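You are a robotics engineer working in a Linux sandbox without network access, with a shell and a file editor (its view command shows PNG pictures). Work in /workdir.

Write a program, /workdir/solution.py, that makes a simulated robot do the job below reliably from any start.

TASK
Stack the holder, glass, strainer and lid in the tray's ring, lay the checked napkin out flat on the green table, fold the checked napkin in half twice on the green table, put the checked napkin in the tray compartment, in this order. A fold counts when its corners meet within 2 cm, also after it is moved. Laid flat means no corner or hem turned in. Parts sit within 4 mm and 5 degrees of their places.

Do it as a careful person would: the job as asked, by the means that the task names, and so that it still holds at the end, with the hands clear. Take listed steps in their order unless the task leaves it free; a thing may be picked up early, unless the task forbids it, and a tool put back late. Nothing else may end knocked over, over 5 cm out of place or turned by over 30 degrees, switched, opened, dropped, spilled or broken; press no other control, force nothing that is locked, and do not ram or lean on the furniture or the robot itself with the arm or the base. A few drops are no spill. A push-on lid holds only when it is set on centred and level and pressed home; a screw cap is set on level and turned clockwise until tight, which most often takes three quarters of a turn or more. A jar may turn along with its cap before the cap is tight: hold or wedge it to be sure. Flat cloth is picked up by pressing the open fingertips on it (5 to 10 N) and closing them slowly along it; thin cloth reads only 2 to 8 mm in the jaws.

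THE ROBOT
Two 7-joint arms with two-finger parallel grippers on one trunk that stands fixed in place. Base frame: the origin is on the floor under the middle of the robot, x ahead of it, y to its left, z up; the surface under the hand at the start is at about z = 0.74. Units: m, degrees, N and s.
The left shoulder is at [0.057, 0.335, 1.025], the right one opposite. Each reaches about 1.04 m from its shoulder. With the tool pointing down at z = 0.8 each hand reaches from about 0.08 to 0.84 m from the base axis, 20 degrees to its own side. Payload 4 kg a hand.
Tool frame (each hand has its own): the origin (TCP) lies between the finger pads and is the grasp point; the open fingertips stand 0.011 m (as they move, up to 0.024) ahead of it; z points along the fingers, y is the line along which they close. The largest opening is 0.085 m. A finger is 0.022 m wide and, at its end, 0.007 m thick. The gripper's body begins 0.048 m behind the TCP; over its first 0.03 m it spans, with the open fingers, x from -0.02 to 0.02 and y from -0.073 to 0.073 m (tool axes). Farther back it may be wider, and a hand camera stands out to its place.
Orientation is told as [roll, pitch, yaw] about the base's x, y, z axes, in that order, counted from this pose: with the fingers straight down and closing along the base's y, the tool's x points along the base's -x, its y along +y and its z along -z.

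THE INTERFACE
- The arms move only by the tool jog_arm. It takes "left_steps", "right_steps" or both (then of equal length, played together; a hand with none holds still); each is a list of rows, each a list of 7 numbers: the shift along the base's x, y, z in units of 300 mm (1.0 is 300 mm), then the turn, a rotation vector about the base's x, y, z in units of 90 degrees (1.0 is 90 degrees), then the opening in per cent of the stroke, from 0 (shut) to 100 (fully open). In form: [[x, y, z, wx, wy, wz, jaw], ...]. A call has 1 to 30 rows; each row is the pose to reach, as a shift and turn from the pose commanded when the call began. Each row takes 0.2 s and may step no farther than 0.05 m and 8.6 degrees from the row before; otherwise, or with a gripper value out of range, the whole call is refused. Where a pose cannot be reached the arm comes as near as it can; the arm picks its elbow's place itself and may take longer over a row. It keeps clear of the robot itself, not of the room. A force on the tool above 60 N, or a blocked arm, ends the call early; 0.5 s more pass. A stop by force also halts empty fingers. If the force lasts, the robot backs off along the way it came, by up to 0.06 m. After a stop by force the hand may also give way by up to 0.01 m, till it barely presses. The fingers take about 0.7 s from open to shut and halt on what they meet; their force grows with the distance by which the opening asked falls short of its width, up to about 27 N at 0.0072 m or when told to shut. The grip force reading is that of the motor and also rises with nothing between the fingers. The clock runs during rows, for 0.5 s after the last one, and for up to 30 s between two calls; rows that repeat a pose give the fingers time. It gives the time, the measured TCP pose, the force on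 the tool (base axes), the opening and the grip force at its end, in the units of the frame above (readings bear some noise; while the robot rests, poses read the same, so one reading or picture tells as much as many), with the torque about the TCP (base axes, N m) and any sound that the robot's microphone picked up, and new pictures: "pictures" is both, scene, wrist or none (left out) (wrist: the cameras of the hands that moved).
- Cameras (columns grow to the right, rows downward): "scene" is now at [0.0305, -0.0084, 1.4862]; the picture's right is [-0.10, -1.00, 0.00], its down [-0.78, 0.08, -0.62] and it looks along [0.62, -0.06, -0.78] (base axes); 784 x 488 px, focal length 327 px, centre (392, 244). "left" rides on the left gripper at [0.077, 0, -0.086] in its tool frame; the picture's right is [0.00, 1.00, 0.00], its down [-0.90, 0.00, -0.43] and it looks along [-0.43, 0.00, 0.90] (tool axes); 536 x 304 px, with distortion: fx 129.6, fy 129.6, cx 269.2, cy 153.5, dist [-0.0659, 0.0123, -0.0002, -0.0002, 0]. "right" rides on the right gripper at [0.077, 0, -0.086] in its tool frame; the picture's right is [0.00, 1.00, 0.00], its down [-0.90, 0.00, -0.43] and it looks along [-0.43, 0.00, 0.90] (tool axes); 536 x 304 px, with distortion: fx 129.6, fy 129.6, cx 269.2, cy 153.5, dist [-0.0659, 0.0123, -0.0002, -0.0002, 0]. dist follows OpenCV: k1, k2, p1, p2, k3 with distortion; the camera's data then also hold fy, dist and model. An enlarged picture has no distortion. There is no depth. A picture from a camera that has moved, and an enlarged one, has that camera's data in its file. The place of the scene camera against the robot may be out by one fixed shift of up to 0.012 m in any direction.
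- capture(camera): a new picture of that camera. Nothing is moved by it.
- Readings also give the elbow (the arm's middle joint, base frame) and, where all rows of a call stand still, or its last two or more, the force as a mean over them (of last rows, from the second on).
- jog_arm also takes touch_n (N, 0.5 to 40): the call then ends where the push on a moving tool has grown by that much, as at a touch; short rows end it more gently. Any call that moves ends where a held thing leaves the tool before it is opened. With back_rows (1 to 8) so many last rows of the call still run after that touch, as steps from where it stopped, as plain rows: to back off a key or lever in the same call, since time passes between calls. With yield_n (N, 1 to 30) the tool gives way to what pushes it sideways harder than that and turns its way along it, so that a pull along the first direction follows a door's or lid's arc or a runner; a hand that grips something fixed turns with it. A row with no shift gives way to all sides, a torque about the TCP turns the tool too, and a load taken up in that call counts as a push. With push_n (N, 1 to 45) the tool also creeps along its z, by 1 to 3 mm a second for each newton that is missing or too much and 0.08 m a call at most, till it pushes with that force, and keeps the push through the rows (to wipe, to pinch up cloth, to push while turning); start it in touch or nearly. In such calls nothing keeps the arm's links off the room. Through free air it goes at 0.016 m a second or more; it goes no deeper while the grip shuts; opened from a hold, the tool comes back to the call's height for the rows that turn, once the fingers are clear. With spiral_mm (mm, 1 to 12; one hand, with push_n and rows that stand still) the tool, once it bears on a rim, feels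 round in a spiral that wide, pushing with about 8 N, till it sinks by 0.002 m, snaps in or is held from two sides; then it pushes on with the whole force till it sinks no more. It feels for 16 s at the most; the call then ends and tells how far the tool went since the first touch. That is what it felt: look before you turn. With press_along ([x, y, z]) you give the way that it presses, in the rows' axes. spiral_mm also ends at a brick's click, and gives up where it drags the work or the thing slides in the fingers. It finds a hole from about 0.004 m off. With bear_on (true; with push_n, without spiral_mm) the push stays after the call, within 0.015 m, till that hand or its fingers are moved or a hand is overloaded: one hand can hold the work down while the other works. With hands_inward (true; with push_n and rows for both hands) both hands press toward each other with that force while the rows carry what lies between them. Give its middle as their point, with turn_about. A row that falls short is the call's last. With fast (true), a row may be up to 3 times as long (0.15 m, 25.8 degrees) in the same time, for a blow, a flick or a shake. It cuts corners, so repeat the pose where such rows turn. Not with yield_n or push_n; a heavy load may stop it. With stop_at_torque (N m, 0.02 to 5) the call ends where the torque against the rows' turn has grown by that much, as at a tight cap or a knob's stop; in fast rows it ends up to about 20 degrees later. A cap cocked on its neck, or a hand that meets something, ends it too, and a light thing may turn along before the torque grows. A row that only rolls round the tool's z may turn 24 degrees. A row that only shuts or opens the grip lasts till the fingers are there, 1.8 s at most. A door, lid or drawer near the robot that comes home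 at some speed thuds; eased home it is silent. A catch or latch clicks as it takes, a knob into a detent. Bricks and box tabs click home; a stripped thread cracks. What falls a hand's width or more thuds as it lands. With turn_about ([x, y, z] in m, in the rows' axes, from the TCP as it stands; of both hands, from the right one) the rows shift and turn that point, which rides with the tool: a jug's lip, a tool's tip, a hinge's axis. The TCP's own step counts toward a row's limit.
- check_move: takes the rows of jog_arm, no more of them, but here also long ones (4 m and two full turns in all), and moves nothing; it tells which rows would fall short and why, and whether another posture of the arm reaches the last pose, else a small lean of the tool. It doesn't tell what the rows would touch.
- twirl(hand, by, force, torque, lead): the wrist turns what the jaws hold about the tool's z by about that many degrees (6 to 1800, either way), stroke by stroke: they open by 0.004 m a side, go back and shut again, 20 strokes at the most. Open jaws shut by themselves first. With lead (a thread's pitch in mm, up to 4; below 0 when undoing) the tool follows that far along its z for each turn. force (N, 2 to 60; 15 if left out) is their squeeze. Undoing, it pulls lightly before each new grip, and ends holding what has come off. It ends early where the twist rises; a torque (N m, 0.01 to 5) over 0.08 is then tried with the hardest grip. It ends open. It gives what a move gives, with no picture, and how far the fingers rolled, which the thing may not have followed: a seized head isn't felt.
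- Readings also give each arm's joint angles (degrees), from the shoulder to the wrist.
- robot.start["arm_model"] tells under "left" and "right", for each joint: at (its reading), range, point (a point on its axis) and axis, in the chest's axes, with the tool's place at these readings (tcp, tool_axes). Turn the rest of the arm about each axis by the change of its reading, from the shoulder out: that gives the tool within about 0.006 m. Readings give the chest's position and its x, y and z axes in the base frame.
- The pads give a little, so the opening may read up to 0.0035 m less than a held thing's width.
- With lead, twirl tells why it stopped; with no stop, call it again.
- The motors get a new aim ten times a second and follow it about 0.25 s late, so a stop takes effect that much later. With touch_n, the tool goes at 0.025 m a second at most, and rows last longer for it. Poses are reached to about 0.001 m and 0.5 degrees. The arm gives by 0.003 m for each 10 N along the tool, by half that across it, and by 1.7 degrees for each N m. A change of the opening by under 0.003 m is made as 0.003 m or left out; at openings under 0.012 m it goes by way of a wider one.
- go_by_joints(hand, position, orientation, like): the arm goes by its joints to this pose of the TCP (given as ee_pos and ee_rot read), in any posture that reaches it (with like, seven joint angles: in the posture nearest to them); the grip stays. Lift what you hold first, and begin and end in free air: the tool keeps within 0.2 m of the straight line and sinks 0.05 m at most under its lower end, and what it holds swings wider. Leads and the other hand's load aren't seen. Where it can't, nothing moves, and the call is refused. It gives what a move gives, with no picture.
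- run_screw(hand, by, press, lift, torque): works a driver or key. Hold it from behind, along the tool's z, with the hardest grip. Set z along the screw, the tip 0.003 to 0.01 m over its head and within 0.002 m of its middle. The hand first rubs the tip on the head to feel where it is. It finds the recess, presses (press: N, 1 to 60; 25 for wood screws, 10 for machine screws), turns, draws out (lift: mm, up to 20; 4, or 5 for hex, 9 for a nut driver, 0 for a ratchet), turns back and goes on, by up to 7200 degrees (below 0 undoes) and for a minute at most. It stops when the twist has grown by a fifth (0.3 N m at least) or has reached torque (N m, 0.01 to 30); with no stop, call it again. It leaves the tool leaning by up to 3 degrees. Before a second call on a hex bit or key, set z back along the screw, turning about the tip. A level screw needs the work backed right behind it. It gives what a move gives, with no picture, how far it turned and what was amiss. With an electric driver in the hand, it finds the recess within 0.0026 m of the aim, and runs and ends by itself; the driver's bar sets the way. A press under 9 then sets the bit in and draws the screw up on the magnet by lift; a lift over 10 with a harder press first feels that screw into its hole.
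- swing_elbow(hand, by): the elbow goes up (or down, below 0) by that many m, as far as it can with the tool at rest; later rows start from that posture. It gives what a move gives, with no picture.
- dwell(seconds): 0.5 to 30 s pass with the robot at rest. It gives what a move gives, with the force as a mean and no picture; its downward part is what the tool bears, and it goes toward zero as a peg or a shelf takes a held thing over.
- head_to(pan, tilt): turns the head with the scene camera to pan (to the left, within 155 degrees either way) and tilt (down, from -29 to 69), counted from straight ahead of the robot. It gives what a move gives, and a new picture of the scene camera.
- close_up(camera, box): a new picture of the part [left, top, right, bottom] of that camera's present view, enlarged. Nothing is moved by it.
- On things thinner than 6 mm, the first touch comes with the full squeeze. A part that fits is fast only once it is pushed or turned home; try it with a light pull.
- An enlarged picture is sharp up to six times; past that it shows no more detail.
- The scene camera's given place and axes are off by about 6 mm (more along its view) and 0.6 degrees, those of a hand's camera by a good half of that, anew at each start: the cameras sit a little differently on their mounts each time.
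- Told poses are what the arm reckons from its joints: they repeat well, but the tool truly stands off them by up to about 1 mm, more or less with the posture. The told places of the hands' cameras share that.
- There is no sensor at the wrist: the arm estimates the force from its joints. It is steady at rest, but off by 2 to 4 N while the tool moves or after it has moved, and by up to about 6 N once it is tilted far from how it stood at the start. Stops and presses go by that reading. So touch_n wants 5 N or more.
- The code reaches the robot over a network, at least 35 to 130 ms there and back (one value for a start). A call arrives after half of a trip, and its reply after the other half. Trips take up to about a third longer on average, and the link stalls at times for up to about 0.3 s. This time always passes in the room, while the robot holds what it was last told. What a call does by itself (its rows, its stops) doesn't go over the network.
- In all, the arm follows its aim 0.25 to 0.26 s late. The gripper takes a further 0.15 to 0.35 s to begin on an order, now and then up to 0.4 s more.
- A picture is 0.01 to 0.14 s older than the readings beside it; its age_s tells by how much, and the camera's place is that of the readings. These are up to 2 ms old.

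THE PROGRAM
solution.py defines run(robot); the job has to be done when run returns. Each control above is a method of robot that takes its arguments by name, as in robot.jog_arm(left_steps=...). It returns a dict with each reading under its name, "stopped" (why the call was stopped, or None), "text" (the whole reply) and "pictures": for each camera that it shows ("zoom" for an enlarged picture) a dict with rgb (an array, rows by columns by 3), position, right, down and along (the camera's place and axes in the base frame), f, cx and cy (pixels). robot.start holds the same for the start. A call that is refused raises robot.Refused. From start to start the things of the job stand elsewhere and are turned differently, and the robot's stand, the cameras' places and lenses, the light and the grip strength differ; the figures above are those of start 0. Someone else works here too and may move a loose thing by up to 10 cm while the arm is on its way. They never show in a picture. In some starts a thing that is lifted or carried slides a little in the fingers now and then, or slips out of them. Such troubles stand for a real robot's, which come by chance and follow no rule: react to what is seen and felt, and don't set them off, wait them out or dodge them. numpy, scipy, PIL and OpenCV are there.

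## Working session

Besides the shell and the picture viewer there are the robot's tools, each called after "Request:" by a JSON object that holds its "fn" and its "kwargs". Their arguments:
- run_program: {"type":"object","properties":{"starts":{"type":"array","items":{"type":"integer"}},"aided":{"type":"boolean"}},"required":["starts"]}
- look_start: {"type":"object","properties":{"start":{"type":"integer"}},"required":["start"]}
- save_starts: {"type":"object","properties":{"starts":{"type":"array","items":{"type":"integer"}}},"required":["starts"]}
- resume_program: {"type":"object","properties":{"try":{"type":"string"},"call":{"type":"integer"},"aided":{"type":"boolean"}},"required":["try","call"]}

Start 0 reads:
time_s: 0.0
left_ee_pos: [0.4189, 0.64, 1.0474]
left_ee_rot: [0.0, 0.0, 0.0]
left_force: [0.0, 0.0, 0.0]
left_wrist_torque: [0.0, 0.0, 0.0]
left_gripper_width: 0.0853
left_gripper_force: 0.0
left_joint angles: [-28.1, 23.4, 19.9, 77.6, -7.9, 80.4, -132.2]
left_elbow: [0.2061, 0.415, 1.41]
right_ee_pos: [0.483, -0.2495, 1.0295]
right_ee_rot: [0.0, -0.1, 0.0]
right_force: [0.0, 0.0, 0.0]
right_wrist_torque: [0.0, 0.0, 0.0]
right_gripper_width: 0.0853
right_gripper_force: 0.0
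right_joint angles: [-31.0, 33.0, -69.5, 86.8, 31.1, 81.6, 140.1]
right_elbow: [0.2469, -0.4539, 1.381]
chest position: [-0.0002, 0.0001, 1.0248]
chest axes: [[1.0, 0.0, 0.0], [0.0, 1.0, 0.0], [0.0, 0.0, 1.0]]
head pan, tilt: [-5.6, 51.4]
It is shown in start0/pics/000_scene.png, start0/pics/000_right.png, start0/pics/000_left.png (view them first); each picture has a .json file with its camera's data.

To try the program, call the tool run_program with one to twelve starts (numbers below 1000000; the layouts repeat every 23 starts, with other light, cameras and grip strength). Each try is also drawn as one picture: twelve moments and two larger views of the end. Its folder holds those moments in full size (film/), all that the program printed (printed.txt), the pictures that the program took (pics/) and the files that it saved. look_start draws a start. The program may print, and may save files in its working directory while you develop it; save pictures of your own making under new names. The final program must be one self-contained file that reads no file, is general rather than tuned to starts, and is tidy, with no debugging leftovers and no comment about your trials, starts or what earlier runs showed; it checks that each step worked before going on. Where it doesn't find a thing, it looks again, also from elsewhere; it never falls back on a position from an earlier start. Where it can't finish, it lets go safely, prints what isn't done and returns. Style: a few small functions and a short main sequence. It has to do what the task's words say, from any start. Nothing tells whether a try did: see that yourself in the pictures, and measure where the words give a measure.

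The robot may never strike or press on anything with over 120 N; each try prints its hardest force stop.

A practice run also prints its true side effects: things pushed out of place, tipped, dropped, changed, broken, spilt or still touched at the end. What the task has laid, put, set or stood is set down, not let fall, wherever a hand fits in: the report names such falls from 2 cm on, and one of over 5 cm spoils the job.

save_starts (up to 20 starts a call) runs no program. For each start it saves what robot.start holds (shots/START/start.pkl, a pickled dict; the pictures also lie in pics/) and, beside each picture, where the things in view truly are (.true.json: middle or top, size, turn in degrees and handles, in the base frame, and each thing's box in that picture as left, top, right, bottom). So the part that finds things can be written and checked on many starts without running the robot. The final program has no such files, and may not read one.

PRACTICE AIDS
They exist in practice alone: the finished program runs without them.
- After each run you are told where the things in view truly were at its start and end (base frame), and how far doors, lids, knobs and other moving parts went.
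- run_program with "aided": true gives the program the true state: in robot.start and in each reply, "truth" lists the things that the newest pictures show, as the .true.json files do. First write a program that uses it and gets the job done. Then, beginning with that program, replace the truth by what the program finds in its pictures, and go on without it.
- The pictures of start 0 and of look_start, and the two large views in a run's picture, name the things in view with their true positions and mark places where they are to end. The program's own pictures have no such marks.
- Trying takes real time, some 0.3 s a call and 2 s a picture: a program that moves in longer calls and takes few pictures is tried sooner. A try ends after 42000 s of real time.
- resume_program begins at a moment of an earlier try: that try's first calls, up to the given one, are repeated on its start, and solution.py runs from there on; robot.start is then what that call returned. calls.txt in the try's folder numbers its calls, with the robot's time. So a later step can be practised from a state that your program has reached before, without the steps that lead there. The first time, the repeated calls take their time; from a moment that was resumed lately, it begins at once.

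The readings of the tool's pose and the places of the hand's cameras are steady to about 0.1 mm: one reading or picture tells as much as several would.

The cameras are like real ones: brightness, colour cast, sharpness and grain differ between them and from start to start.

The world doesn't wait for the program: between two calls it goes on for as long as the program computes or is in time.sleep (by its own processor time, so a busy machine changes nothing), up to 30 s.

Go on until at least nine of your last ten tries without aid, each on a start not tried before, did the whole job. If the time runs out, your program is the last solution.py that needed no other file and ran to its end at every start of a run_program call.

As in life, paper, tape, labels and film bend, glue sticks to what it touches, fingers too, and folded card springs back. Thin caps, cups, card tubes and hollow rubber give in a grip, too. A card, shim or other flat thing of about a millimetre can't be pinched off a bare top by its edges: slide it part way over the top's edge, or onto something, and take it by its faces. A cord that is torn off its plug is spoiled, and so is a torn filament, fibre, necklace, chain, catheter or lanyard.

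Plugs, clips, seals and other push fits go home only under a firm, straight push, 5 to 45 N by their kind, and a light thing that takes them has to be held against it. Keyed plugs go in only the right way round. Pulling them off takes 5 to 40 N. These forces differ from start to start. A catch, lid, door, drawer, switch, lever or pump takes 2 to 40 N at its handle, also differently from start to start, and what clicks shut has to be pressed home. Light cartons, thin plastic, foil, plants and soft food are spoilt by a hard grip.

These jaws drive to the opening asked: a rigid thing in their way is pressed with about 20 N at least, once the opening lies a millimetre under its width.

```bash
cd /workdir; ls -laR . | head -50; cat start0/pics/*.json; nproc; free -g; python3 -V; pip list 2>/dev/null
```

```text
.:
total 16
drwxr-xr-x  4 agent agent 4096 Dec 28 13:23 .
drwxr-xr-x 22 root  root  4096 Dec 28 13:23 ..
drwxr-xr-x  2 agent agent 4096 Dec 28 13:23 pics
drwxr-xr-x  3 agent agent 4096 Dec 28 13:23 start0

./pics:
total 8
drwxr-xr-x 2 agent agent 4096 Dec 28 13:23 .
drwxr-xr-x 4 agent agent 4096 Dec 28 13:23 ..

./start0:
total 12
drwxr-xr-x 3 agent agent 4096 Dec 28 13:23 .
drwxr-xr-x 4 agent agent 4096 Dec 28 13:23 ..
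drwxr-xr-x 2 agent agent 4096 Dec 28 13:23 pics

./start0/pics:
total 1016
drwxr-xr-x 2 agent agent   4096 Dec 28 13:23 .
drwxr-xr-x 3 agent agent   4096 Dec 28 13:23 ..
-rw-r--r-- 1 agent agent    275 Jan  1  1970 000_left.json
-rw-r--r-- 1 agent agent 214627 Jan  1  1970 000_left.png
-rw-r--r-- 1 agent agent    275 Jan  1  1970 000_right.json
-rw-r--r-- 1 agent agent 251667 Jan  1  1970 000_right.png
-rw-r--r-- 1 agent agent    199 Jan  1  1970 000_scene.json
-rw-r--r-- 1 agent agent 548623 Jan  1  1970 000_scene.png
{"position": [0.3422, 0.6402, 1.1332], "right": [-0.0013, 1.0, 0.0013], "down": [0.9026, 0.0005, 0.4304], "along": [0.4304, 0.0017, -0.9026], "f": 129.6, "cx": 269.2, "cy": 153.5, "fy": 129.6, "dist": [-0.0659, 0.0123, -0.0002, -0.0002, 0], "model": "radial", "age_s": 0.047}{"position": [0.4065, -0.2508, 1.115], "right": [0.0002, 1.0, 0.0009], "down": [0.9021, -0.0005, 0.4314], "along": [0.4314, 0.0007, -0.9022], "f": 129.6, "cx": 269.2, "cy": 153.5, "fy": 129.6, "dist": [-0.0659, 0.0123, -0.0002, -0.0002, 0], "model": "radial", "age_s": 0.044}{"position": [0.0305, -0.0084, 1.4862], "right": [-0.0972, -0.9953, 0.0], "down": [-0.7775, 0.076, -0.6242], "along": [0.6213, -0.0607, -0.7813], "f": 326.9, "cx": 392.0, "cy": 244.0, "age_s": 0.033}2
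               total        used        free      shared  buff/cache   available
Mem:               3           0           3           0           0           3
Swap:              0           0           0
Python 3.13.15
```

View /workdir/start0/pics/000_scene.png

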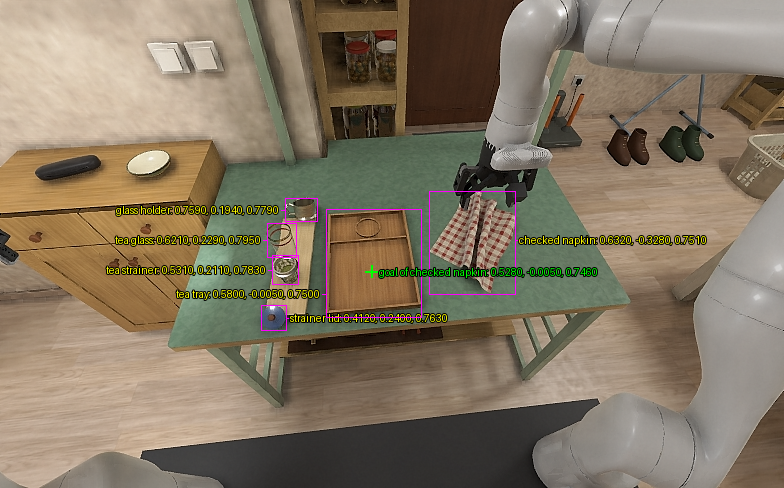

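View /workdir/start0/pics/000_right.png

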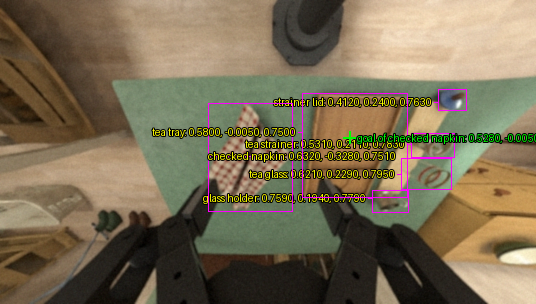

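View /workdir/start0/pics/000_left.png

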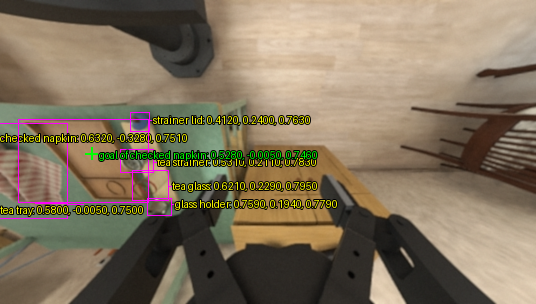

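Request:
{"fn": "save_starts", "kwargs": {"starts": [0,1,2,3,4,5,6,7,8,9,10,11]}}

```text
shots/0: start.pkl, pics/000_scene.true.json, pics/000_right.true.json, pics/000_left.true.json
shots/1: start.pkl, pics/000_scene.true.json, pics/000_right.true.json, pics/000_left.true.json
shots/2: start.pkl, pics/000_scene.true.json, pics/000_right.true.json, pics/000_left.true.json
shots/3: start.pkl, pics/000_scene.true.json, pics/000_right.true.json, pics/000_left.true.json
shots/4: start.pkl, pics/000_scene.true.json, pics/000_right.true.json, pics/000_left.true.json
shots/5: start.pkl, pics/000_scene.true.json, pics/000_right.true.json, pics/000_left.true.json
shots/6: start.pkl, pics/000_scene.true.json, pics/000_right.true.json, pics/000_left.true.json
shots/7: start.pkl, pics/000_scene.true.json, pics/000_right.true.json, pics/000_left.true.json
shots/8: start.pkl, pics/000_scene.true.json, pics/000_right.true.json, pics/000_left.true.json
shots/9: start.pkl, pics/000_scene.true.json, pics/000_right.true.json, pics/000_left.true.json
shots/10: start.pkl, pics/000_scene.true.json, pics/000_right.true.json, pics/000_left.true.json
shots/11: start.pkl, pics/000_scene.true.json, pics/000_right.true.json, pics/000_left.true.json
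```

Request:
{"fn": "look_start", "kwargs": {"start": 1}}

```text
time_s: 0.0
left_ee_pos: [0.4882, 0.3761, 1.012]
left_ee_rot: [0.0, 0.0, 0.0]
left_force: [0.0, 0.0, 0.0]
left_wrist_torque: [0.0, 0.0, 0.0]
left_gripper_width: 0.0853
left_gripper_force: 0.0
left_joint angles: [21.3, 20.6, 38.8, 91.6, -13.4, 72.5, -160.3]
left_elbow: [0.204, 0.2808, 1.4171]
right_ee_pos: [0.4585, -0.0348, 0.9782]
right_ee_rot: [0.0, 0.0, 0.0]
right_force: [0.0, 0.0, 0.0]
right_wrist_torque: [0.0, 0.0, 0.0]
right_gripper_width: 0.0853
right_gripper_force: 0.1
right_joint angles: [25.6, 29.7, -17.5, 81.0, 9.1, 70.6, 136.1]
right_elbow: [0.2492, -0.2459, 1.3909]
chest position: [0.0001, 0.0001, 1.0248]
chest axes: [[1.0, 0.0, 0.0], [0.0, 1.0, 0.0], [0.0, 0.0, 1.0]]
head pan, tilt: [7.0, 54.3]
pictures: runs/002_start1/pics/000_scene.png, runs/002_start1/pics/000_right.png, runs/002_start1/pics/000_left.png
```

```bash
cd /workdir; ls; ls shots/0 shots/0/pics; cat shots/0/pics/000_scene.true.json; echo; python3 -c "
import pickle
d=pickle.load(open('shots/0/start.pkl','rb'))
for k,v in d.items():
    if k=='pictures':
        for c,p in v.items(): print(c,{a:(b if a!='rgb' else b.shape) for a,b in p.items()})
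    else: print(k,':',v)
"; python3 -c "import cv2,scipy,numpy;print(cv2.__version__,scipy.__version__,numpy.__version__)"; python3 -c "import matplotlib"; python3 -c "import mujoco"; which gcc g++
```

```text
pics
runs
shots
start0
shots/0:
pics
start.pkl

shots/0/pics:
000_left.json
000_left.png
000_left.true.json
000_right.json
000_right.png
000_right.true.json
000_scene.json
000_scene.png
000_scene.true.json
{"time_s": 0.0, "things": [{"name": "glass holder", "centre": [0.759, 0.194, 0.779], "size": [0.091, 0.065, 0.057], "yaw": 115.0, "tilt": 19, "foot_top_z": [0.736, 0.823], "box": [285, 198, 317, 221]}, {"name": "tea glass", "centre": [0.621, 0.229, 0.795], "size": [0.062, 0.06, 0.085], "yaw": 45.0, "tilt": 0, "foot_top_z": [0.752, 0.837], "box": [267, 223, 296, 257]}, {"name": "tea strainer", "centre": [0.531, 0.211, 0.783], "size": [0.065, 0.065, 0.062], "yaw": -92.0, "tilt": 0, "foot_top_z": [0.752, 0.814], "box": [272, 255, 298, 284]}, {"name": "strainer lid", "centre": [0.412, 0.24, 0.763], "size": [0.058, 0.058, 0.029], "yaw": -164.0, "tilt": 28, "foot_top_z": [0.733, 0.793], "box": [261, 305, 286, 330]}, {"name": "checked napkin", "centre": [0.632, -0.328, 0.751], "corners": [[0.587, -0.175, 0.741], [0.435, -0.311, 0.741], [0.688, -0.464, 0.741], [0.83, -0.337, 0.741]], "top_z": 0.779, "own_corners": [[0.587, -0.175, 0.741], [0.435, -0.311, 0.741], [0.694, -0.449, 0.741], [0.83, -0.337, 0.741]], "lies_open": 0.57, "box": [429, 191, 515, 294]}, {"name": "green table", "top": [0.715, -0.09, 0.74], "size": [1.14, 0.68], "yaw": -90.0}, {"name": "tray compartment", "top": [0.528, -0.005, 0.746], "size": [0.22, 0.216], "yaw": -90.0}, {"name": "tea tray", "centre": [0.58, -0.005, 0.75], "size": [0.236, 0.336, 0.02], "yaw": -90.0, "tilt": 0, "foot_top_z": [0.74, 0.76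], "box": [326, 209, 421, 317]}]}
stopped : None
text : time_s: 0.0
left_ee_pos: [0.4189, 0.64, 1.0474]
left_ee_rot: [0.0, 0.0, 0.0]
left_force: [0.0, 0.0, 0.0]
left_wrist_torque: [0.0, 0.0, 0.0]
left_gripper_width: 0.0853
left_gripper_force: 0.0
left_joint angles: [-28.1, 23.4, 19.9, 77.6, -7.9, 80.4, -132.2]
left_elbow: [0.2061, 0.415, 1.41]
right_ee_pos: [0.483, -0.2495, 1.0295]
right_ee_rot: [0.0, -0.1, 0.0]
right_force: [0.0, 0.0, 0.0]
right_wrist_torque: [0.0, 0.0, 0.0]
right_gripper_width: 0.0853
right_gripper_force: 0.0
right_joint angles: [-31.0, 33.0, -69.5, 86.8, 31.1, 81.6, 140.1]
right_elbow: [0.2469, -0.4539, 1.381]
chest position: [-0.0002, 0.0001, 1.0248]
chest axes: [[1.0, 0.0, 0.0], [0.0, 1.0, 0.0], [0.0, 0.0, 1.0]]
head pan, tilt: [-5.6, 51.4]
time_s : 0.0
left_ee_pos : [0.4189, 0.64, 1.0474]
left_ee_rot : [0.0, 0.0, 0.0]
left_force : [0.0, 0.0, 0.0]
left_wrist_torque : [0.0, 0.0, 0.0]
left_gripper_width : 0.0853
left_gripper_force : 0.0
left_joint angles : [-28.1, 23.4, 19.9, 77.6, -7.9, 80.4, -132.2]
left_elbow : [0.2061, 0.415, 1.41]
right_ee_pos : [0.483, -0.2495, 1.0295]
right_ee_rot : [0.0, -0.1, 0.0]
right_force : [0.0, 0.0, 0.0]
right_wrist_torque : [0.0, 0.0, 0.0]
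right_gripper_width : 0.0853
right_gripper_force : 0.0
right_joint angles : [-31.0, 33.0, -69.5, 86.8, 31.1, 81.6, 140.1]
right_elbow : [0.2469, -0.4539, 1.381]
chest position : [-0.0002, 0.0001, 1.0248]
chest axes : [[1.0, 0.0, 0.0], [0.0, 1.0, 0.0], [0.0, 0.0, 1.0]]
head pan, tilt : [-5.6, 51.4]
scene {'position': array([ 0.0305, -0.0084,  1.4862]), 'right': array([-0.0972, -0.9953,  0.    ]), 'down': array([-0.7775,  0.076 , -0.6242]), 'along': array([ 0.6213, -0.0607, -0.7813]), 'f': 326.9, 'cx': 392.0, 'cy': 244.0, 'age_s': 0.033, 'rgb': (488, 784, 3)}
right {'position': array([ 0.4065, -0.2508,  1.115 ]), 'right': array([2.e-04, 1.e+00, 9.e-04]), 'down': array([ 9.021e-01, -5.000e-04,  4.314e-01]), 'along': array([ 4.314e-01,  7.000e-04, -9.022e-01]), 'f': 129.6, 'cx': 269.2, 'cy': 153.5, 'fy': 129.6, 'dist': array([-0.0659,  0.0123, -0.0002, -0.0002,  0.    ]), 'model': 'radial', 'age_s': 0.044, 'rgb': (304, 536, 3)}
left {'position': array([0.3422, 0.6402, 1.1332]), 'right': array([-0.0013,  1.    ,  0.0013]), 'down': array([9.026e-01, 5.000e-04, 4.304e-01]), 'along': array([ 0.4304,  0.0017, -0.9026]), 'f': 129.6, 'cx': 269.2, 'cy': 153.5, 'fy': 129.6, 'dist': array([-0.0659,  0.0123, -0.0002, -0.0002,  0.    ]), 'model': 'radial', 'age_s': 0.047, 'rgb': (304, 536, 3)}
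arm_model : {'left': {'at': [-28.15, 23.36, 19.91, 77.59, -7.86, 80.39, -132.16], 'range': [[-175.0, 175.0], [-126.0, 126.0], [-175.0, 175.0], [2.0, 145.0], [-175.0, 175.0], [-117.0, 117.0], [-175.0, 175.0]], 'point': [[0.06, 0.33, -0.1284], [0.0575, 0.3347, 0.0], [0.128, 0.3797, 0.1931], [0.2062, 0.4147, 0.3854], [0.3486, 0.5628, 0.3498], [0.4188, 0.6401, 0.3321], [0.419, 0.64, 0.1646]], 'axis': [[0.0, 0.0, -1.0], [-0.4717, 0.8817, 0.0], [0.3497, 0.1871, 0.918], [-0.7192, 0.6816, 0.135], [0.6616, 0.7311, -0.1668], [-0.7415, 0.671, 0.0002], [-0.0001, 0.0002, -1.0]], 'slides': [False, False, False, False, False, False, False], 'tcp': [0.4189, 0.64, 0.0226], 'tool_axes': [[-1.0, -0.0004, 0.0001], [-0.0004, 1.0, 0.0002], [-0.0001, 0.0002, -1.0]]}, 'right': {'at': [-31.04, 32.99, -69.46, 86.83, 31.07, 81.65, 140.09], 'range': [[-175.0, 175.0], [-126.0, 126.0], [-175.0, 175.0], [2.0, 145.0], [-175.0, 175.0], [-117.0, 117.0], [-175.0, 175.0]], 'point': [[0.06, -0.33, -0.1284], [0.0572, -0.3346, 0.0], [0.1521, -0.3991, 0.1765], [0.2471, -0.4537, 0.3562], [0.4023, -0.317, 0.3293], [0.4827, -0.2497, 0.314], [0.4828, -0.2496, 0.1466]], 'axis': [[0.0, 0.0, 1.0], [0.5156, 0.8568, 0.0], [-0.4666, 0.2808, -0.8388], [-0.4921, 0.7055, 0.5099], [-0.7596, -0.6342, 0.1443], [-0.641, 0.7676, -0.0008], [-0.0013, 0.0, 1.0]], 'slides': [False, False, False, False, False, False, False], 'tcp': [0.4829, -0.2496, 0.0045], 'tool_axes': [[-1.0, 0.0009, -0.0013], [0.0009, 1.0, 0.0], [0.0013, 0.0, -1.0]]}}
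4.12.0 1.16.1 2.3.5Traceback (most recent call last):
  File "<string>", line 1, in <module>
    import matplotlib
ModuleNotFoundError: No module named 'matplotlib'
which: no gcc in (/usr/local/sbin:/usr/local/bin:/usr/sbin:/usr/bin:/sbin:/bin)
which: no g++ in (/usr/local/sbin:/usr/local/bin:/usr/sbin:/usr/bin:/sbin:/bin)
```

View /workdir/runs/002_start1/pics/000_scene.png

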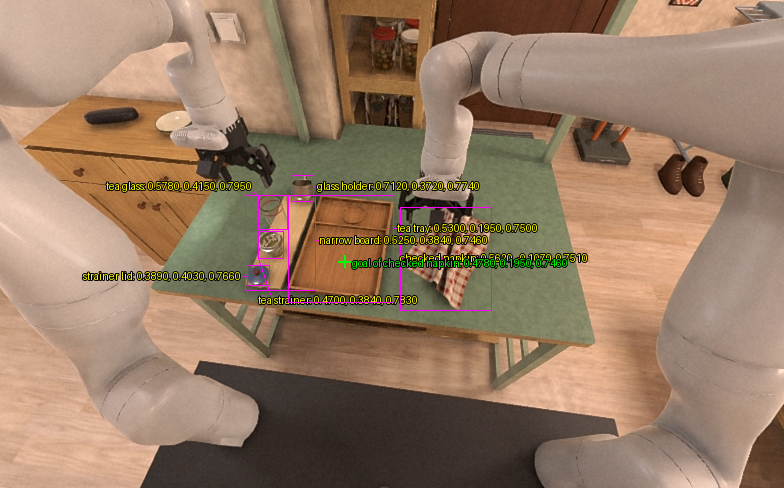

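Request:
{"fn": "save_starts", "kwargs": {"starts": [12,13,14,15,16,17,18,19,20,21,22]}}

```text
shots/12: start.pkl, pics/000_scene.true.json, pics/000_right.true.json, pics/000_left.true.json
shots/13: start.pkl, pics/000_scene.true.json, pics/000_right.true.json, pics/000_left.true.json
shots/14: start.pkl, pics/000_scene.true.json, pics/000_right.true.json, pics/000_left.true.json
shots/15: start.pkl, pics/000_scene.true.json, pics/000_right.true.json, pics/000_left.true.json
shots/16: start.pkl, pics/000_scene.true.json, pics/000_right.true.json, pics/000_left.true.json
shots/17: start.pkl, pics/000_scene.true.json, pics/000_right.true.json, pics/000_left.true.json
shots/18: start.pkl, pics/000_scene.true.json, pics/000_right.true.json, pics/000_left.true.json
shots/19: start.pkl, pics/000_scene.true.json, pics/000_right.true.json, pics/000_left.true.json
shots/20: start.pkl, pics/000_scene.true.json, pics/000_right.true.json, pics/000_left.true.json
shots/21: start.pkl, pics/000_scene.true.json, pics/000_right.true.json, pics/000_left.true.json
shots/22: start.pkl, pics/000_scene.true.json, pics/000_right.true.json, pics/000_left.true.json
```

```bash
cd /workdir; cat > /tmp/a.py <<'E'
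import json,pickle,numpy as np,cv2
ims=[]
for s in range(23):
    T={}
    for c in ['scene','left','right']:
        for t in json.load(open(f'shots/{s}/pics/000_{c}.true.json'))['things']: T[t['name']]=t
    d=pickle.load(open(f'shots/{s}/start.pkl','rb'))
    print('---',s,d['left_ee_pos'],d['right_ee_pos'],d['head pan, tilt'],d['chest position'],d['pictures']['scene']['f'],d['pictures']['left']['f'])
    for n,t in T.items():
        print('  ',n,{k:v for k,v in t.items() if k not in('name','box','corners')})
    ims.append(d['pictures']['scene']['rgb'][:,:,::-1])
ims.append(ims[0]*0)
for k in range(4):
    g=np.vstack([np.hstack(ims[k*6+i*2:k*6+i*2+2]) for i in range(3)])
    cv2.imwrite(f'/tmp/sheet{k}.png',g)
E
python3 /tmp/a.py | cut -c1-220 | head -130
```

```text
--- 0 [0.4189, 0.64, 1.0474] [0.483, -0.2495, 1.0295] [-5.6, 51.4] [-0.0002, 0.0001, 1.0248] 326.9 129.6
   glass holder {'centre': [0.759, 0.194, 0.779], 'size': [0.091, 0.065, 0.057], 'yaw': 115.0, 'tilt': 19, 'foot_top_z': [0.736, 0.823]}
   tea glass {'centre': [0.621, 0.229, 0.795], 'size': [0.062, 0.06, 0.085], 'yaw': 45.0, 'tilt': 0, 'foot_top_z': [0.752, 0.837]}
   tea strainer {'centre': [0.531, 0.211, 0.783], 'size': [0.065, 0.065, 0.062], 'yaw': -92.0, 'tilt': 0, 'foot_top_z': [0.752, 0.814]}
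   strainer lid {'centre': [0.412, 0.24, 0.763], 'size': [0.058, 0.058, 0.029], 'yaw': -164.0, 'tilt': 28, 'foot_top_z': [0.733, 0.793]}
   checked napkin {'centre': [0.632, -0.328, 0.751], 'top_z': 0.779, 'own_corners': [[0.587, -0.175, 0.741], [0.435, -0.311, 0.741], [0.694, -0.449, 0.741], [0.83, -0.337, 0.741]], 'lies_open': 0.57}
   green table {'top': [0.715, -0.09, 0.74], 'size': [1.14, 0.68], 'yaw': -90.0}
   tray compartment {'top': [0.528, -0.005, 0.746], 'size': [0.22, 0.216], 'yaw': -90.0}
   tea tray {'centre': [0.58, -0.005, 0.75], 'size': [0.236, 0.336, 0.02], 'yaw': -90.0, 'tilt': 0, 'foot_top_z': [0.74, 0.76]}
--- 1 [0.4882, 0.3761, 1.012] [0.4585, -0.0348, 0.9782] [7.0, 54.3] [0.0001, 0.0001, 1.0248] 310.3 129.6
   glass holder {'centre': [0.712, 0.372, 0.774], 'size': [0.091, 0.065, 0.057], 'yaw': 6.0, 'tilt': 23, 'foot_top_z': [0.728, 0.819]}
   tea glass {'centre': [0.578, 0.415, 0.795], 'size': [0.062, 0.06, 0.085], 'yaw': -13.0, 'tilt': 0, 'foot_top_z': [0.752, 0.837]}
   tea strainer {'centre': [0.47, 0.384, 0.783], 'size': [0.065, 0.065, 0.062], 'yaw': -90.0, 'tilt': 0, 'foot_top_z': [0.752, 0.814]}
   strainer lid {'centre': [0.389, 0.403, 0.766], 'size': [0.058, 0.058, 0.029], 'yaw': 74.0, 'tilt': 0, 'foot_top_z': [0.752, 0.781]}
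   checked napkin {'centre': [0.562, -0.107, 0.751], 'top_z': 0.779, 'own_corners': [[0.485, 0.031, 0.741], [0.366, -0.135, 0.741], [0.649, -0.214, 0.741], [0.757, -0.072, 0.741]], 'lies_open': 0.57}
   green table {'top': [0.665, 0.11, 0.74], 'size': [1.14, 0.68], 'yaw': -90.0}
   tray compartment {'top': [0.478, 0.195, 0.746], 'size': [0.22, 0.216], 'yaw': -90.0}
   narrow board {'centre': [0.525, 0.384, 0.746], 'size': [0.1, 0.33, 0.012], 'yaw': -90.0, 'tilt': 0, 'foot_top_z': [0.74, 0.752]}
   tea tray {'centre': [0.53, 0.195, 0.75], 'size': [0.236, 0.336, 0.02], 'yaw': -90.0, 'tilt': 0, 'foot_top_z': [0.74, 0.76]}
--- 2 [0.4752, 0.263, 1.0327] [0.4997, -0.2139, 1.0021] [-3.2, 48.2] [-0.0002, 0.0001, 1.0251] 361.3 129.6
   glass holder {'centre': [0.749, 0.306, 0.781], 'size': [0.091, 0.065, 0.057], 'yaw': 66.0, 'tilt': 0, 'foot_top_z': [0.752, 0.809]}
   tea glass {'centre': [0.658, 0.25, 0.795], 'size': [0.062, 0.06, 0.085], 'yaw': -90.0, 'tilt': 0, 'foot_top_z': [0.752, 0.837]}
   tea strainer {'centre': [0.575, 0.25, 0.783], 'size': [0.065, 0.065, 0.062], 'yaw': -90.0, 'tilt': 0, 'foot_top_z': [0.752, 0.814]}
   strainer lid {'centre': [0.496, 0.31, 0.763], 'size': [0.058, 0.058, 0.029], 'yaw': -103.0, 'tilt': 29, 'foot_top_z': [0.734, 0.792]}
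   checked napkin {'centre': [0.634, -0.294, 0.752], 'top_z': 0.779, 'own_corners': [[0.567, -0.177, 0.741], [0.437, -0.3, 0.741], [0.71, -0.409, 0.741], [0.832, -0.28, 0.741]], 'lies_open': 0.56}
   green table {'top': [0.765, -0.04, 0.74], 'size': [1.14, 0.68], 'yaw': -90.0}
   tray compartment {'top': [0.578, 0.045, 0.746], 'size': [0.22, 0.216], 'yaw': -90.0}
   narrow board {'centre': [0.63, 0.25, 0.746], 'size': [0.1, 0.33, 0.012], 'yaw': -90.0, 'tilt': 0, 'foot_top_z': [0.74, 0.752]}
   tea tray {'centre': [0.63, 0.045, 0.75], 'size': [0.236, 0.336, 0.02], 'yaw': -90.0, 'tilt': 0, 'foot_top_z': [0.74, 0.76]}
--- 3 [0.496, 0.3477, 1.0392] [0.441, -0.1305, 1.0564] [0.9, 50.8] [-0.0001, 0.0001, 1.025] 344.1 129.6
   glass holder {'centre': [0.725, 0.345, 0.781], 'size': [0.091, 0.065, 0.057], 'yaw': -28.0, 'tilt': 0, 'foot_top_z': [0.752, 0.809]}
   tea glass {'centre': [0.616, 0.324, 0.795], 'size': [0.062, 0.06, 0.085], 'yaw': -86.0, 'tilt': 0, 'foot_top_z': [0.752, 0.837]}
   tea strainer {'centre': [0.533, 0.319, 0.783], 'size': [0.065, 0.065, 0.062], 'yaw': -86.0, 'tilt': 0, 'foot_top_z': [0.752, 0.814]}
   strainer lid {'centre': [0.447, 0.345, 0.766], 'size': [0.058, 0.058, 0.029], 'yaw': 120.0, 'tilt': 0, 'foot_top_z': [0.752, 0.781]}
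   checked napkin {'centre': [0.639, -0.208, 0.752], 'top_z': 0.779, 'own_corners': [[0.576, -0.089, 0.74], [0.441, -0.213, 0.741], [0.714, -0.323, 0.741], [0.837, -0.195, 0.741]], 'lies_open': 0.56}
   green table {'top': [0.715, 0.01, 0.74], 'size': [1.14, 0.68], 'yaw': -90.0}
   tray compartment {'top': [0.528, 0.095, 0.746], 'size': [0.22, 0.216], 'yaw': -90.0}
   narrow board {'centre': [0.588, 0.322, 0.746], 'size': [0.1, 0.33, 0.012], 'yaw': -86.0, 'tilt': 0, 'foot_top_z': [0.74, 0.752]}
   tea tray {'centre': [0.58, 0.095, 0.75], 'size': [0.236, 0.336, 0.02], 'yaw': -90.0, 'tilt': 0, 'foot_top_z': [0.74, 0.76]}
--- 4 [0.4722, 0.2687, 1.0057] [0.5128, -0.1807, 0.9879] [-1.3, 49.1] [0.0001, -0.0001, 1.0247] 343.3 129.6
   glass holder {'centre': [0.757, 0.297, 0.781], 'size': [0.091, 0.065, 0.057], 'yaw': -31.0, 'tilt': 21, 'foot_top_z': [0.735, 0.826]}
   tea glass {'centre': [0.642, 0.241, 0.795], 'size': [0.062, 0.06, 0.085], 'yaw': -90.0, 'tilt': 0, 'foot_top_z': [0.752, 0.837]}
   tea strainer {'centre': [0.559, 0.241, 0.783], 'size': [0.065, 0.065, 0.062], 'yaw': -90.0, 'tilt': 0, 'foot_top_z': [0.752, 0.814]}
   strainer lid {'centre': [0.467, 0.233, 0.766], 'size': [0.058, 0.058, 0.029], 'yaw': -126.0, 'tilt': 0, 'foot_top_z': [0.752, 0.781]}
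   checked napkin {'centre': [0.623, -0.239, 0.751], 'top_z': 0.779, 'own_corners': [[0.542, -0.101, 0.741], [0.428, -0.27, 0.741], [0.712, -0.345, 0.741], [0.818, -0.202, 0.741]], 'lies_open': 0.57}
   green table {'top': [0.765, -0.04, 0.74], 'size': [1.14, 0.68], 'yaw': -90.0}
   tray compartment {'top': [0.578, 0.045, 0.746], 'size': [0.22, 0.216], 'yaw': -90.0}
   narrow board {'centre': [0.614, 0.241, 0.746], 'size': [0.1, 0.33, 0.012], 'yaw': -90.0, 'tilt': 0, 'foot_top_z': [0.74, 0.752]}
   tea tray {'centre': [0.63, 0.045, 0.75], 'size': [0.236, 0.336, 0.02], 'yaw': -90.0, 'tilt': 0, 'foot_top_z': [0.74, 0.76]}
--- 5 [0.4833, 0.3999, 1.0262] [0.441, -0.1303, 1.0606] [3.8, 51.4] [0.0, -0.0, 1.0248] 381.1 129.6
   glass holder {'centre': [0.727, 0.334, 0.781], 'size': [0.091, 0.065, 0.057], 'yaw': -103.0, 'tilt': 0, 'foot_top_z': [0.752, 0.809]}
   tea glass {'centre': [0.639, 0.361, 0.795], 'size': [0.062, 0.06, 0.085], 'yaw': -103.0, 'tilt': 0, 'foot_top_z': [0.752, 0.837]}
   tea strainer {'centre': [0.558, 0.38, 0.783], 'size': [0.065, 0.065, 0.062], 'yaw': -103.0, 'tilt': 0, 'foot_top_z': [0.752, 0.814]}
   strainer lid {'centre': [0.485, 0.397, 0.766], 'size': [0.058, 0.058, 0.029], 'yaw': -103.0, 'tilt': 0, 'foot_top_z': [0.752, 0.781]}
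   checked napkin {'centre': [0.629, -0.196, 0.751], 'top_z': 0.779, 'own_corners': [[0.565, -0.05, 0.741], [0.432, -0.204, 0.741], [0.705, -0.308, 0.741], [0.827, -0.18, 0.741]], 'lies_open': 0.57}
   green table {'top': [0.715, 0.06, 0.74], 'size': [1.14, 0.68], 'yaw': -90.0}
   tray compartment {'top': [0.528, 0.145, 0.746], 'size': [0.22, 0.216], 'yaw': -90.0}
   narrow board {'centre': [0.611, 0.367, 0.746], 'size': [0.1, 0.33, 0.012], 'yaw': -103.0, 'tilt': 0, 'foot_top_z': [0.74, 0.752]}
   tea tray {'centre': [0.58, 0.145, 0.75], 'size': [0.236, 0.336, 0.02], 'yaw': -90.0, 'tilt': 0, 'foot_top_z': [0.74, 0.76]}
--- 6 [0.3669, 0.691, 1.0226] [0.43, -0.1626, 1.0719] [0.2, 48.5] [-0.0001, -0.0002, 1.0248] 320.1 129.6
   glass holder {'centre': [0.777, 0.372, 0.776], 'size': [0.091, 0.065, 0.057], 'yaw': 22.0, 'tilt': 19, 'foot_top_z': [0.733, 0.818]}
   tea glass {'centre': [0.672, 0.272, 0.795], 'size': [0.062, 0.06, 0.085], 'yaw': -98.0, 'tilt': 0, 'foot_top_z': [0.752, 0.837]}
   tea strainer {'centre': [0.592, 0.304, 0.783], 'size': [0.065, 0.065, 0.062], 'yaw': -90.0, 'tilt': 0, 'foot_top_z': [0.752, 0.814]}
   strainer lid {'centre': [0.491, 0.316, 0.766], 'size': [0.058, 0.058, 0.029], 'yaw': 114.0, 'tilt': 0, 'foot_top_z': [0.752, 0.781]}
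   checked napkin {'centre': [0.642, -0.208, 0.751], 'top_z': 0.779, 'own_corners': [[0.565, -0.07, 0.741], [0.446, -0.236, 0.741], [0.729, -0.315, 0.741], [0.837, -0.173, 0.741]], 'lies_open': 0.57}
   green table {'top': [0.765, 0.01, 0.74], 'size': [1.14, 0.68], 'yaw': -90.0}
   tray compartment {'top': [0.578, 0.095, 0.746], 'size': [0.22, 0.216], 'yaw': -90.0}
--- 7 [0.4458, 0.3118, 1.0763] [0.3761, -0.0152, 1.0756] [9.3, 51.7] [0.0002, 0.0, 1.0248] 402.7 129.6
   glass holder {'centre': [0.737, 0.384, 0.781], 'size': [0.091, 0.065, 0.057], 'yaw': 103.0, 'tilt': 0, 'foot_top_z': [0.752, 0.809]}
   tea glass {'centre': [0.612, 0.44, 0.795], 'size': [0.062, 0.06, 0.085], 'yaw': 26.0, 'tilt': 0, 'foot_top_z': [0.752, 0.837]}
   tea strainer {'centre': [0.5, 0.398, 0.783], 'size': [0.065, 0.065, 0.062], 'yaw': -90.0, 'tilt': 0, 'foot_top_z': [0.752, 0.814]}
   strainer lid {'centre': [0.416, 0.385, 0.766], 'size': [0.058, 0.058, 0.029], 'yaw': 75.0, 'tilt': 0, 'foot_top_z': [0.752, 0.781]}
   checked napkin {'centre': [0.581, -0.125, 0.751], 'top_z': 0.779, 'own_corners': [[0.513, 0.02, 0.741], [0.383, -0.137, 0.741], [0.66, -0.237, 0.741], [0.778, -0.106, 0.741]], 'lies_open': 0.57}
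   green table {'top': [0.715, 0.11, 0.74], 'size': [1.14, 0.68], 'yaw': -90.0}
   tray compartment {'top': [0.528, 0.195, 0.746], 'size': [0.22, 0.216], 'yaw': -90.0}
   narrow board {'centre': [0.58, 0.4, 0.746], 'size': [0.1, 0.33, 0.012], 'yaw': -90.0, 'tilt': 0, 'foot_top_z': [0.74, 0.752]}
   tea tray {'centre': [0.58, 0.195, 0.75], 'size': [0.236, 0.336, 0.02], 'yaw': -90.0, 'tilt': 0, 'foot_top_z': [0.74, 0.76]}
--- 8 [0.4942, 0.3869, 1.0149] [0.4579, -0.0479, 0.9981] [13.3, 54.6] [0.0001, -0.0001, 1.0248] 325.3 129.6
   glass holder {'centre': [0.71, 0.41, 0.781], 'size': [0.091, 0.065, 0.057], 'yaw': -175.0, 'tilt': 0, 'foot_top_z': [0.752, 0.809]}
   tea glass {'centre': [0.607, 0.386, 0.795], 'size': [0.062, 0.06, 0.085], 'yaw': -93.0, 'tilt': 0, 'foot_top_z': [0.752, 0.837]}
   tea strainer {'centre': [0.524, 0.389, 0.783], 'size': [0.065, 0.065, 0.062], 'yaw': -93.0, 'tilt': 0, 'foot_top_z': [0.752, 0.814]}
   strainer lid {'centre': [0.405, 0.379, 0.764], 'size': [0.058, 0.058, 0.029], 'yaw': -83.0, 'tilt': 30, 'foot_top_z': [0.734, 0.793]}
   checked napkin {'centre': [0.64, -0.091, 0.752], 'top_z': 0.779, 'own_corners': [[0.557, 0.015, 0.741], [0.445, -0.126, 0.741], [0.732, -0.193, 0.741], [0.834, -0.049, 0.741]], 'lies_open': 0.56}
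   green table {'top': [0.715, 0.11, 0.74], 'size': [1.14, 0.68], 'yaw': -90.0}
   tray compartment {'top': [0.528, 0.195, 0.746], 'size': [0.22, 0.216], 'yaw': -90.0}
   narrow board {'centre': [0.579, 0.387, 0.746], 'size': [0.1, 0.33, 0.012], 'yaw': -93.0, 'tilt': 0, 'foot_top_z': [0.74, 0.752]}
   tea tray {'centre': [0.58, 0.195, 0.75], 'size': [0.236, 0.336, 0.02], 'yaw': -90.0, 'tilt': 0, 'foot_top_z': [0.74, 0.76]}
--- 9 [0.4916, 0.2314, 1.0055] [0.5139, -0.1782, 1.0018] [1.6, 50.2] [0.0001, -0.0001, 1.0248] 346.5 129.6
   glass holder {'centre': [0.715, 0.295, 0.781], 'size': [0.091, 0.065, 0.057], 'yaw': 126.0, 'tilt': 0, 'foot_top_z': [0.752, 0.809]}
   tea glass {'centre': [0.617, 0.291, 0.795], 'size': [0.062, 0.06, 0.085], 'yaw': -89.0, 'tilt': 0, 'foot_top_z': [0.752, 0.837]}
   tea strainer {'centre': [0.509, 0.339, 0.783], 'size': [0.065, 0.065, 0.062], 'yaw': -1.0, 'tilt': 0, 'foot_top_z': [0.752, 0.814]}
   strainer lid {'centre': [0.416, 0.312, 0.764], 'size': [0.058, 0.058, 0.029], 'yaw': -89.0, 'tilt': 32, 'foot_top_z': [0.736, 0.792]}
   checked napkin {'centre': [0.666, -0.23, 0.751], 'top_z': 0.779, 'own_corners': [[0.591, -0.117, 0.74], [0.469, -0.248, 0.741], [0.751, -0.339, 0.741], [0.862, -0.201, 0.741]], 'lies_open': 0.56}
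   green table {'top': [0.715, 0.01, 0.74], 'size': [1.14, 0.68], 'yaw': -90.0}
   tray compartment {'top': [0.528, 0.095, 0.746], 'size': [0.22, 0.216], 'yaw': -90.0}
   narrow board {'centre': [0.589, 0.291, 0.746], 'size': [0.1, 0.33, 0.012], 'yaw': -89.0, 'tilt': 0, 'foot_top_z': [0.74, 0.752]}
   tea tray {'centre': [0.58, 0.095, 0.75], 'size': [0.236, 0.336, 0.02], 'yaw': -90.0, 'tilt': 0, 'foot_top_z': [0.74, 0.76]}
--- 10 [0.4552, 0.2979, 1.0527] [0.5078, -0.1926, 1.0044] [-0.2, 46.2] [0.0, 0.0001, 1.0247] 390.3 129.6
   glass holder {'centre': [0.788, 0.284, 0.781], 'size': [0.091, 0.065, 0.057], 'yaw': 33.0, 'tilt': 0, 'foot_top_z': [0.752, 0.809]}
   tea glass {'centre': [0.66, 0.287, 0.795], 'size': [0.062, 0.06, 0.085], 'yaw': -92.0, 'tilt': 0, 'foot_top_z': [0.752, 0.837]}
   tea strainer {'centre': [0.577, 0.29, 0.783], 'size': [0.065, 0.065, 0.062], 'yaw': -92.0, 'tilt': 0, 'foot_top_z': [0.752, 0.814]}
   strainer lid {'centre': [0.475, 0.351, 0.764], 'size': [0.058, 0.058, 0.029], 'yaw': 128.0, 'tilt': 33, 'foot_top_z': [0.73, 0.798]}
   checked napkin {'centre': [0.713, -0.197, 0.752], 'top_z': 0.779, 'own_corners': [[0.604, -0.117, 0.74], [0.537, -0.286, 0.741], [0.83, -0.269, 0.741], [0.887, -0.101, 0.741]], 'lies_open': 0.56}
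   green table {'top': [0.765, 0.01, 0.74], 'size': [1.14, 0.68], 'yaw': -90.0}
   tray compartment {'top': [0.578, 0.095, 0.746], 'size': [0.22, 0.216], 'yaw': -90.0}
   narrow board {'centre': [0.632, 0.288, 0.746], 'size': [0.1, 0.33, 0.012], 'yaw': -92.0, 'tilt': 0, 'foot_top_z': [0.74, 0.752]}
   tea tray {'centre': [0.63, 0.095, 0.75], 'size': [0.236, 0.336, 0.02], 'yaw': -90.0, 'tilt': 0, 'foot_top_z': [0.74, 0.76]}
--- 11 [0.4973, 0.2186, 1.0392] [0.5179, -0.1655, 0.9932] [-4.3, 49.9] [-0.0001, 0.0001, 1.0249] 391.4 129.6
   glass holder {'centre': [0.782, 0.239, 0.781], 'size': [0.091, 0.065, 0.057], 'yaw': 29.0, 'tilt': 0, 'foot_top_z': [0.752, 0.809]}
   tea glass {'centre': [0.66, 0.256, 0.795], 'size': [0.062, 0.06, 0.085], 'yaw': -89.0, 'tilt': 0, 'foot_top_z': [0.752, 0.837]}
   tea strainer {'centre': [0.577, 0.255, 0.783], 'size': [0.065, 0.065, 0.062], 'yaw': -89.0, 'tilt': 0, 'foot_top_z': [0.752, 0.814]}
   strainer lid {'centre': [0.474, 0.264, 0.766], 'size': [0.058, 0.058, 0.029], 'yaw': 79.0, 'tilt': 0, 'foot_top_z': [0.752, 0.781]}
   checked napkin {'centre': [0.706, -0.291, 0.751], 'top_z': 0.779, 'own_corners': [[0.594, -0.214, 0.741], [0.532, -0.385, 0.741], [0.824, -0.359, 0.741], [0.878, -0.192, 0.741]], 'lies_open': 0.56}
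   green table {'top': [0.765, -0.04, 0.74], 'size': [1.14, 0.68], 'yaw': -90.0}
   tray compartment {'top': [0.578, 0.045, 0.746], 'size': [0.22, 0.216], 'yaw': -90.0}
   narrow board {'centre': [0.632, 0.256, 0.746], 'size': [0.1, 0.33, 0.012], 'yaw': -89.0, 'tilt': 0, 'foot_top_z': [0.74, 0.752]}
   tea tray {'centre': [0.63, 0.045, 0.75], 'size': [0.236, 0.336, 0.02], 'yaw': -90.0, 'tilt': 0, 'foot_top_z': [0.74, 0.76]}
--- 12 [0.5235, 0.3449, 1.0046] [0.5258, -0.1353, 1.0123] [3.0, 49.2] [-0.0001, -0.0002, 1.0247] 328.8 129.6
   glass holder {'centre': [0.774, 0.299, 0.781], 'size': [0.091, 0.065, 0.057], 'yaw': 52.0, 'tilt': 0, 'foot_top_z': [0.752, 0.809]}
   tea glass {'centre': [0.666, 0.276, 0.795], 'size': [0.062, 0.06, 0.085], 'yaw': 157.0, 'tilt': 0, 'foot_top_z': [0.752, 0.837]}
   tea strainer {'centre': [0.568, 0.302, 0.783], 'size': [0.065, 0.065, 0.062], 'yaw': -88.0, 'tilt': 0, 'foot_top_z': [0.752, 0.814]}
   strainer lid {'centre': [0.478, 0.36, 0.763], 'size': [0.058, 0.058, 0.029], 'yaw': 128.0, 'tilt': 27, 'foot_top_z': [0.732, 0.794]}
   checked napkin {'centre': [0.677, -0.258, 0.752], 'top_z': 0.779, 'own_corners': [[0.564, -0.18, 0.74], [0.504, -0.352, 0.741], [0.796, -0.327, 0.741], [0.849, -0.158, 0.741]], 'lies_open': 0.57}
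   green table {'top': [0.765, 0.01, 0.74], 'size': [1.14, 0.68], 'yaw': -90.0}
   tray compartment {'top': [0.578, 0.095, 0.746], 'size': [0.22, 0.216], 'yaw': -90.0}
   narrow board {'centre': [0.623, 0.304, 0.746], 'size': [0.1, 0.33, 0.012], 'yaw': -88.0, 'tilt': 0, 'foot_top_z': [0.74, 0.752]}
   tea tray {'centre': [0.63, 0.095, 0.75], 'size': [0.236, 0.336, 0.02], 'yaw': -90.0, 'tilt': 0, 'foot_top_z': [0.74, 0.76]}
--- 13 [0.4851, 0.3973, 1.0667] [0.4573, -0.0458, 1.0082] [6.2, 48.4] [0.0, -0.0001, 1.0247] 366.8 129.6
   glass holder {'centre': [0.77, 0.455, 0.781], 'size': [0.091, 0.065, 0.057], 'yaw': 69.0, 'tilt': 0, 'foot_top_z': [0.752, 0.809]}
   tea glass {'centre': [0.665, 0.453, 0.795], 'size': [0.062, 0.06, 0.085], 'yaw': -23.0, 'tilt': 0, 'foot_top_z': [0.752, 0.837]}
```

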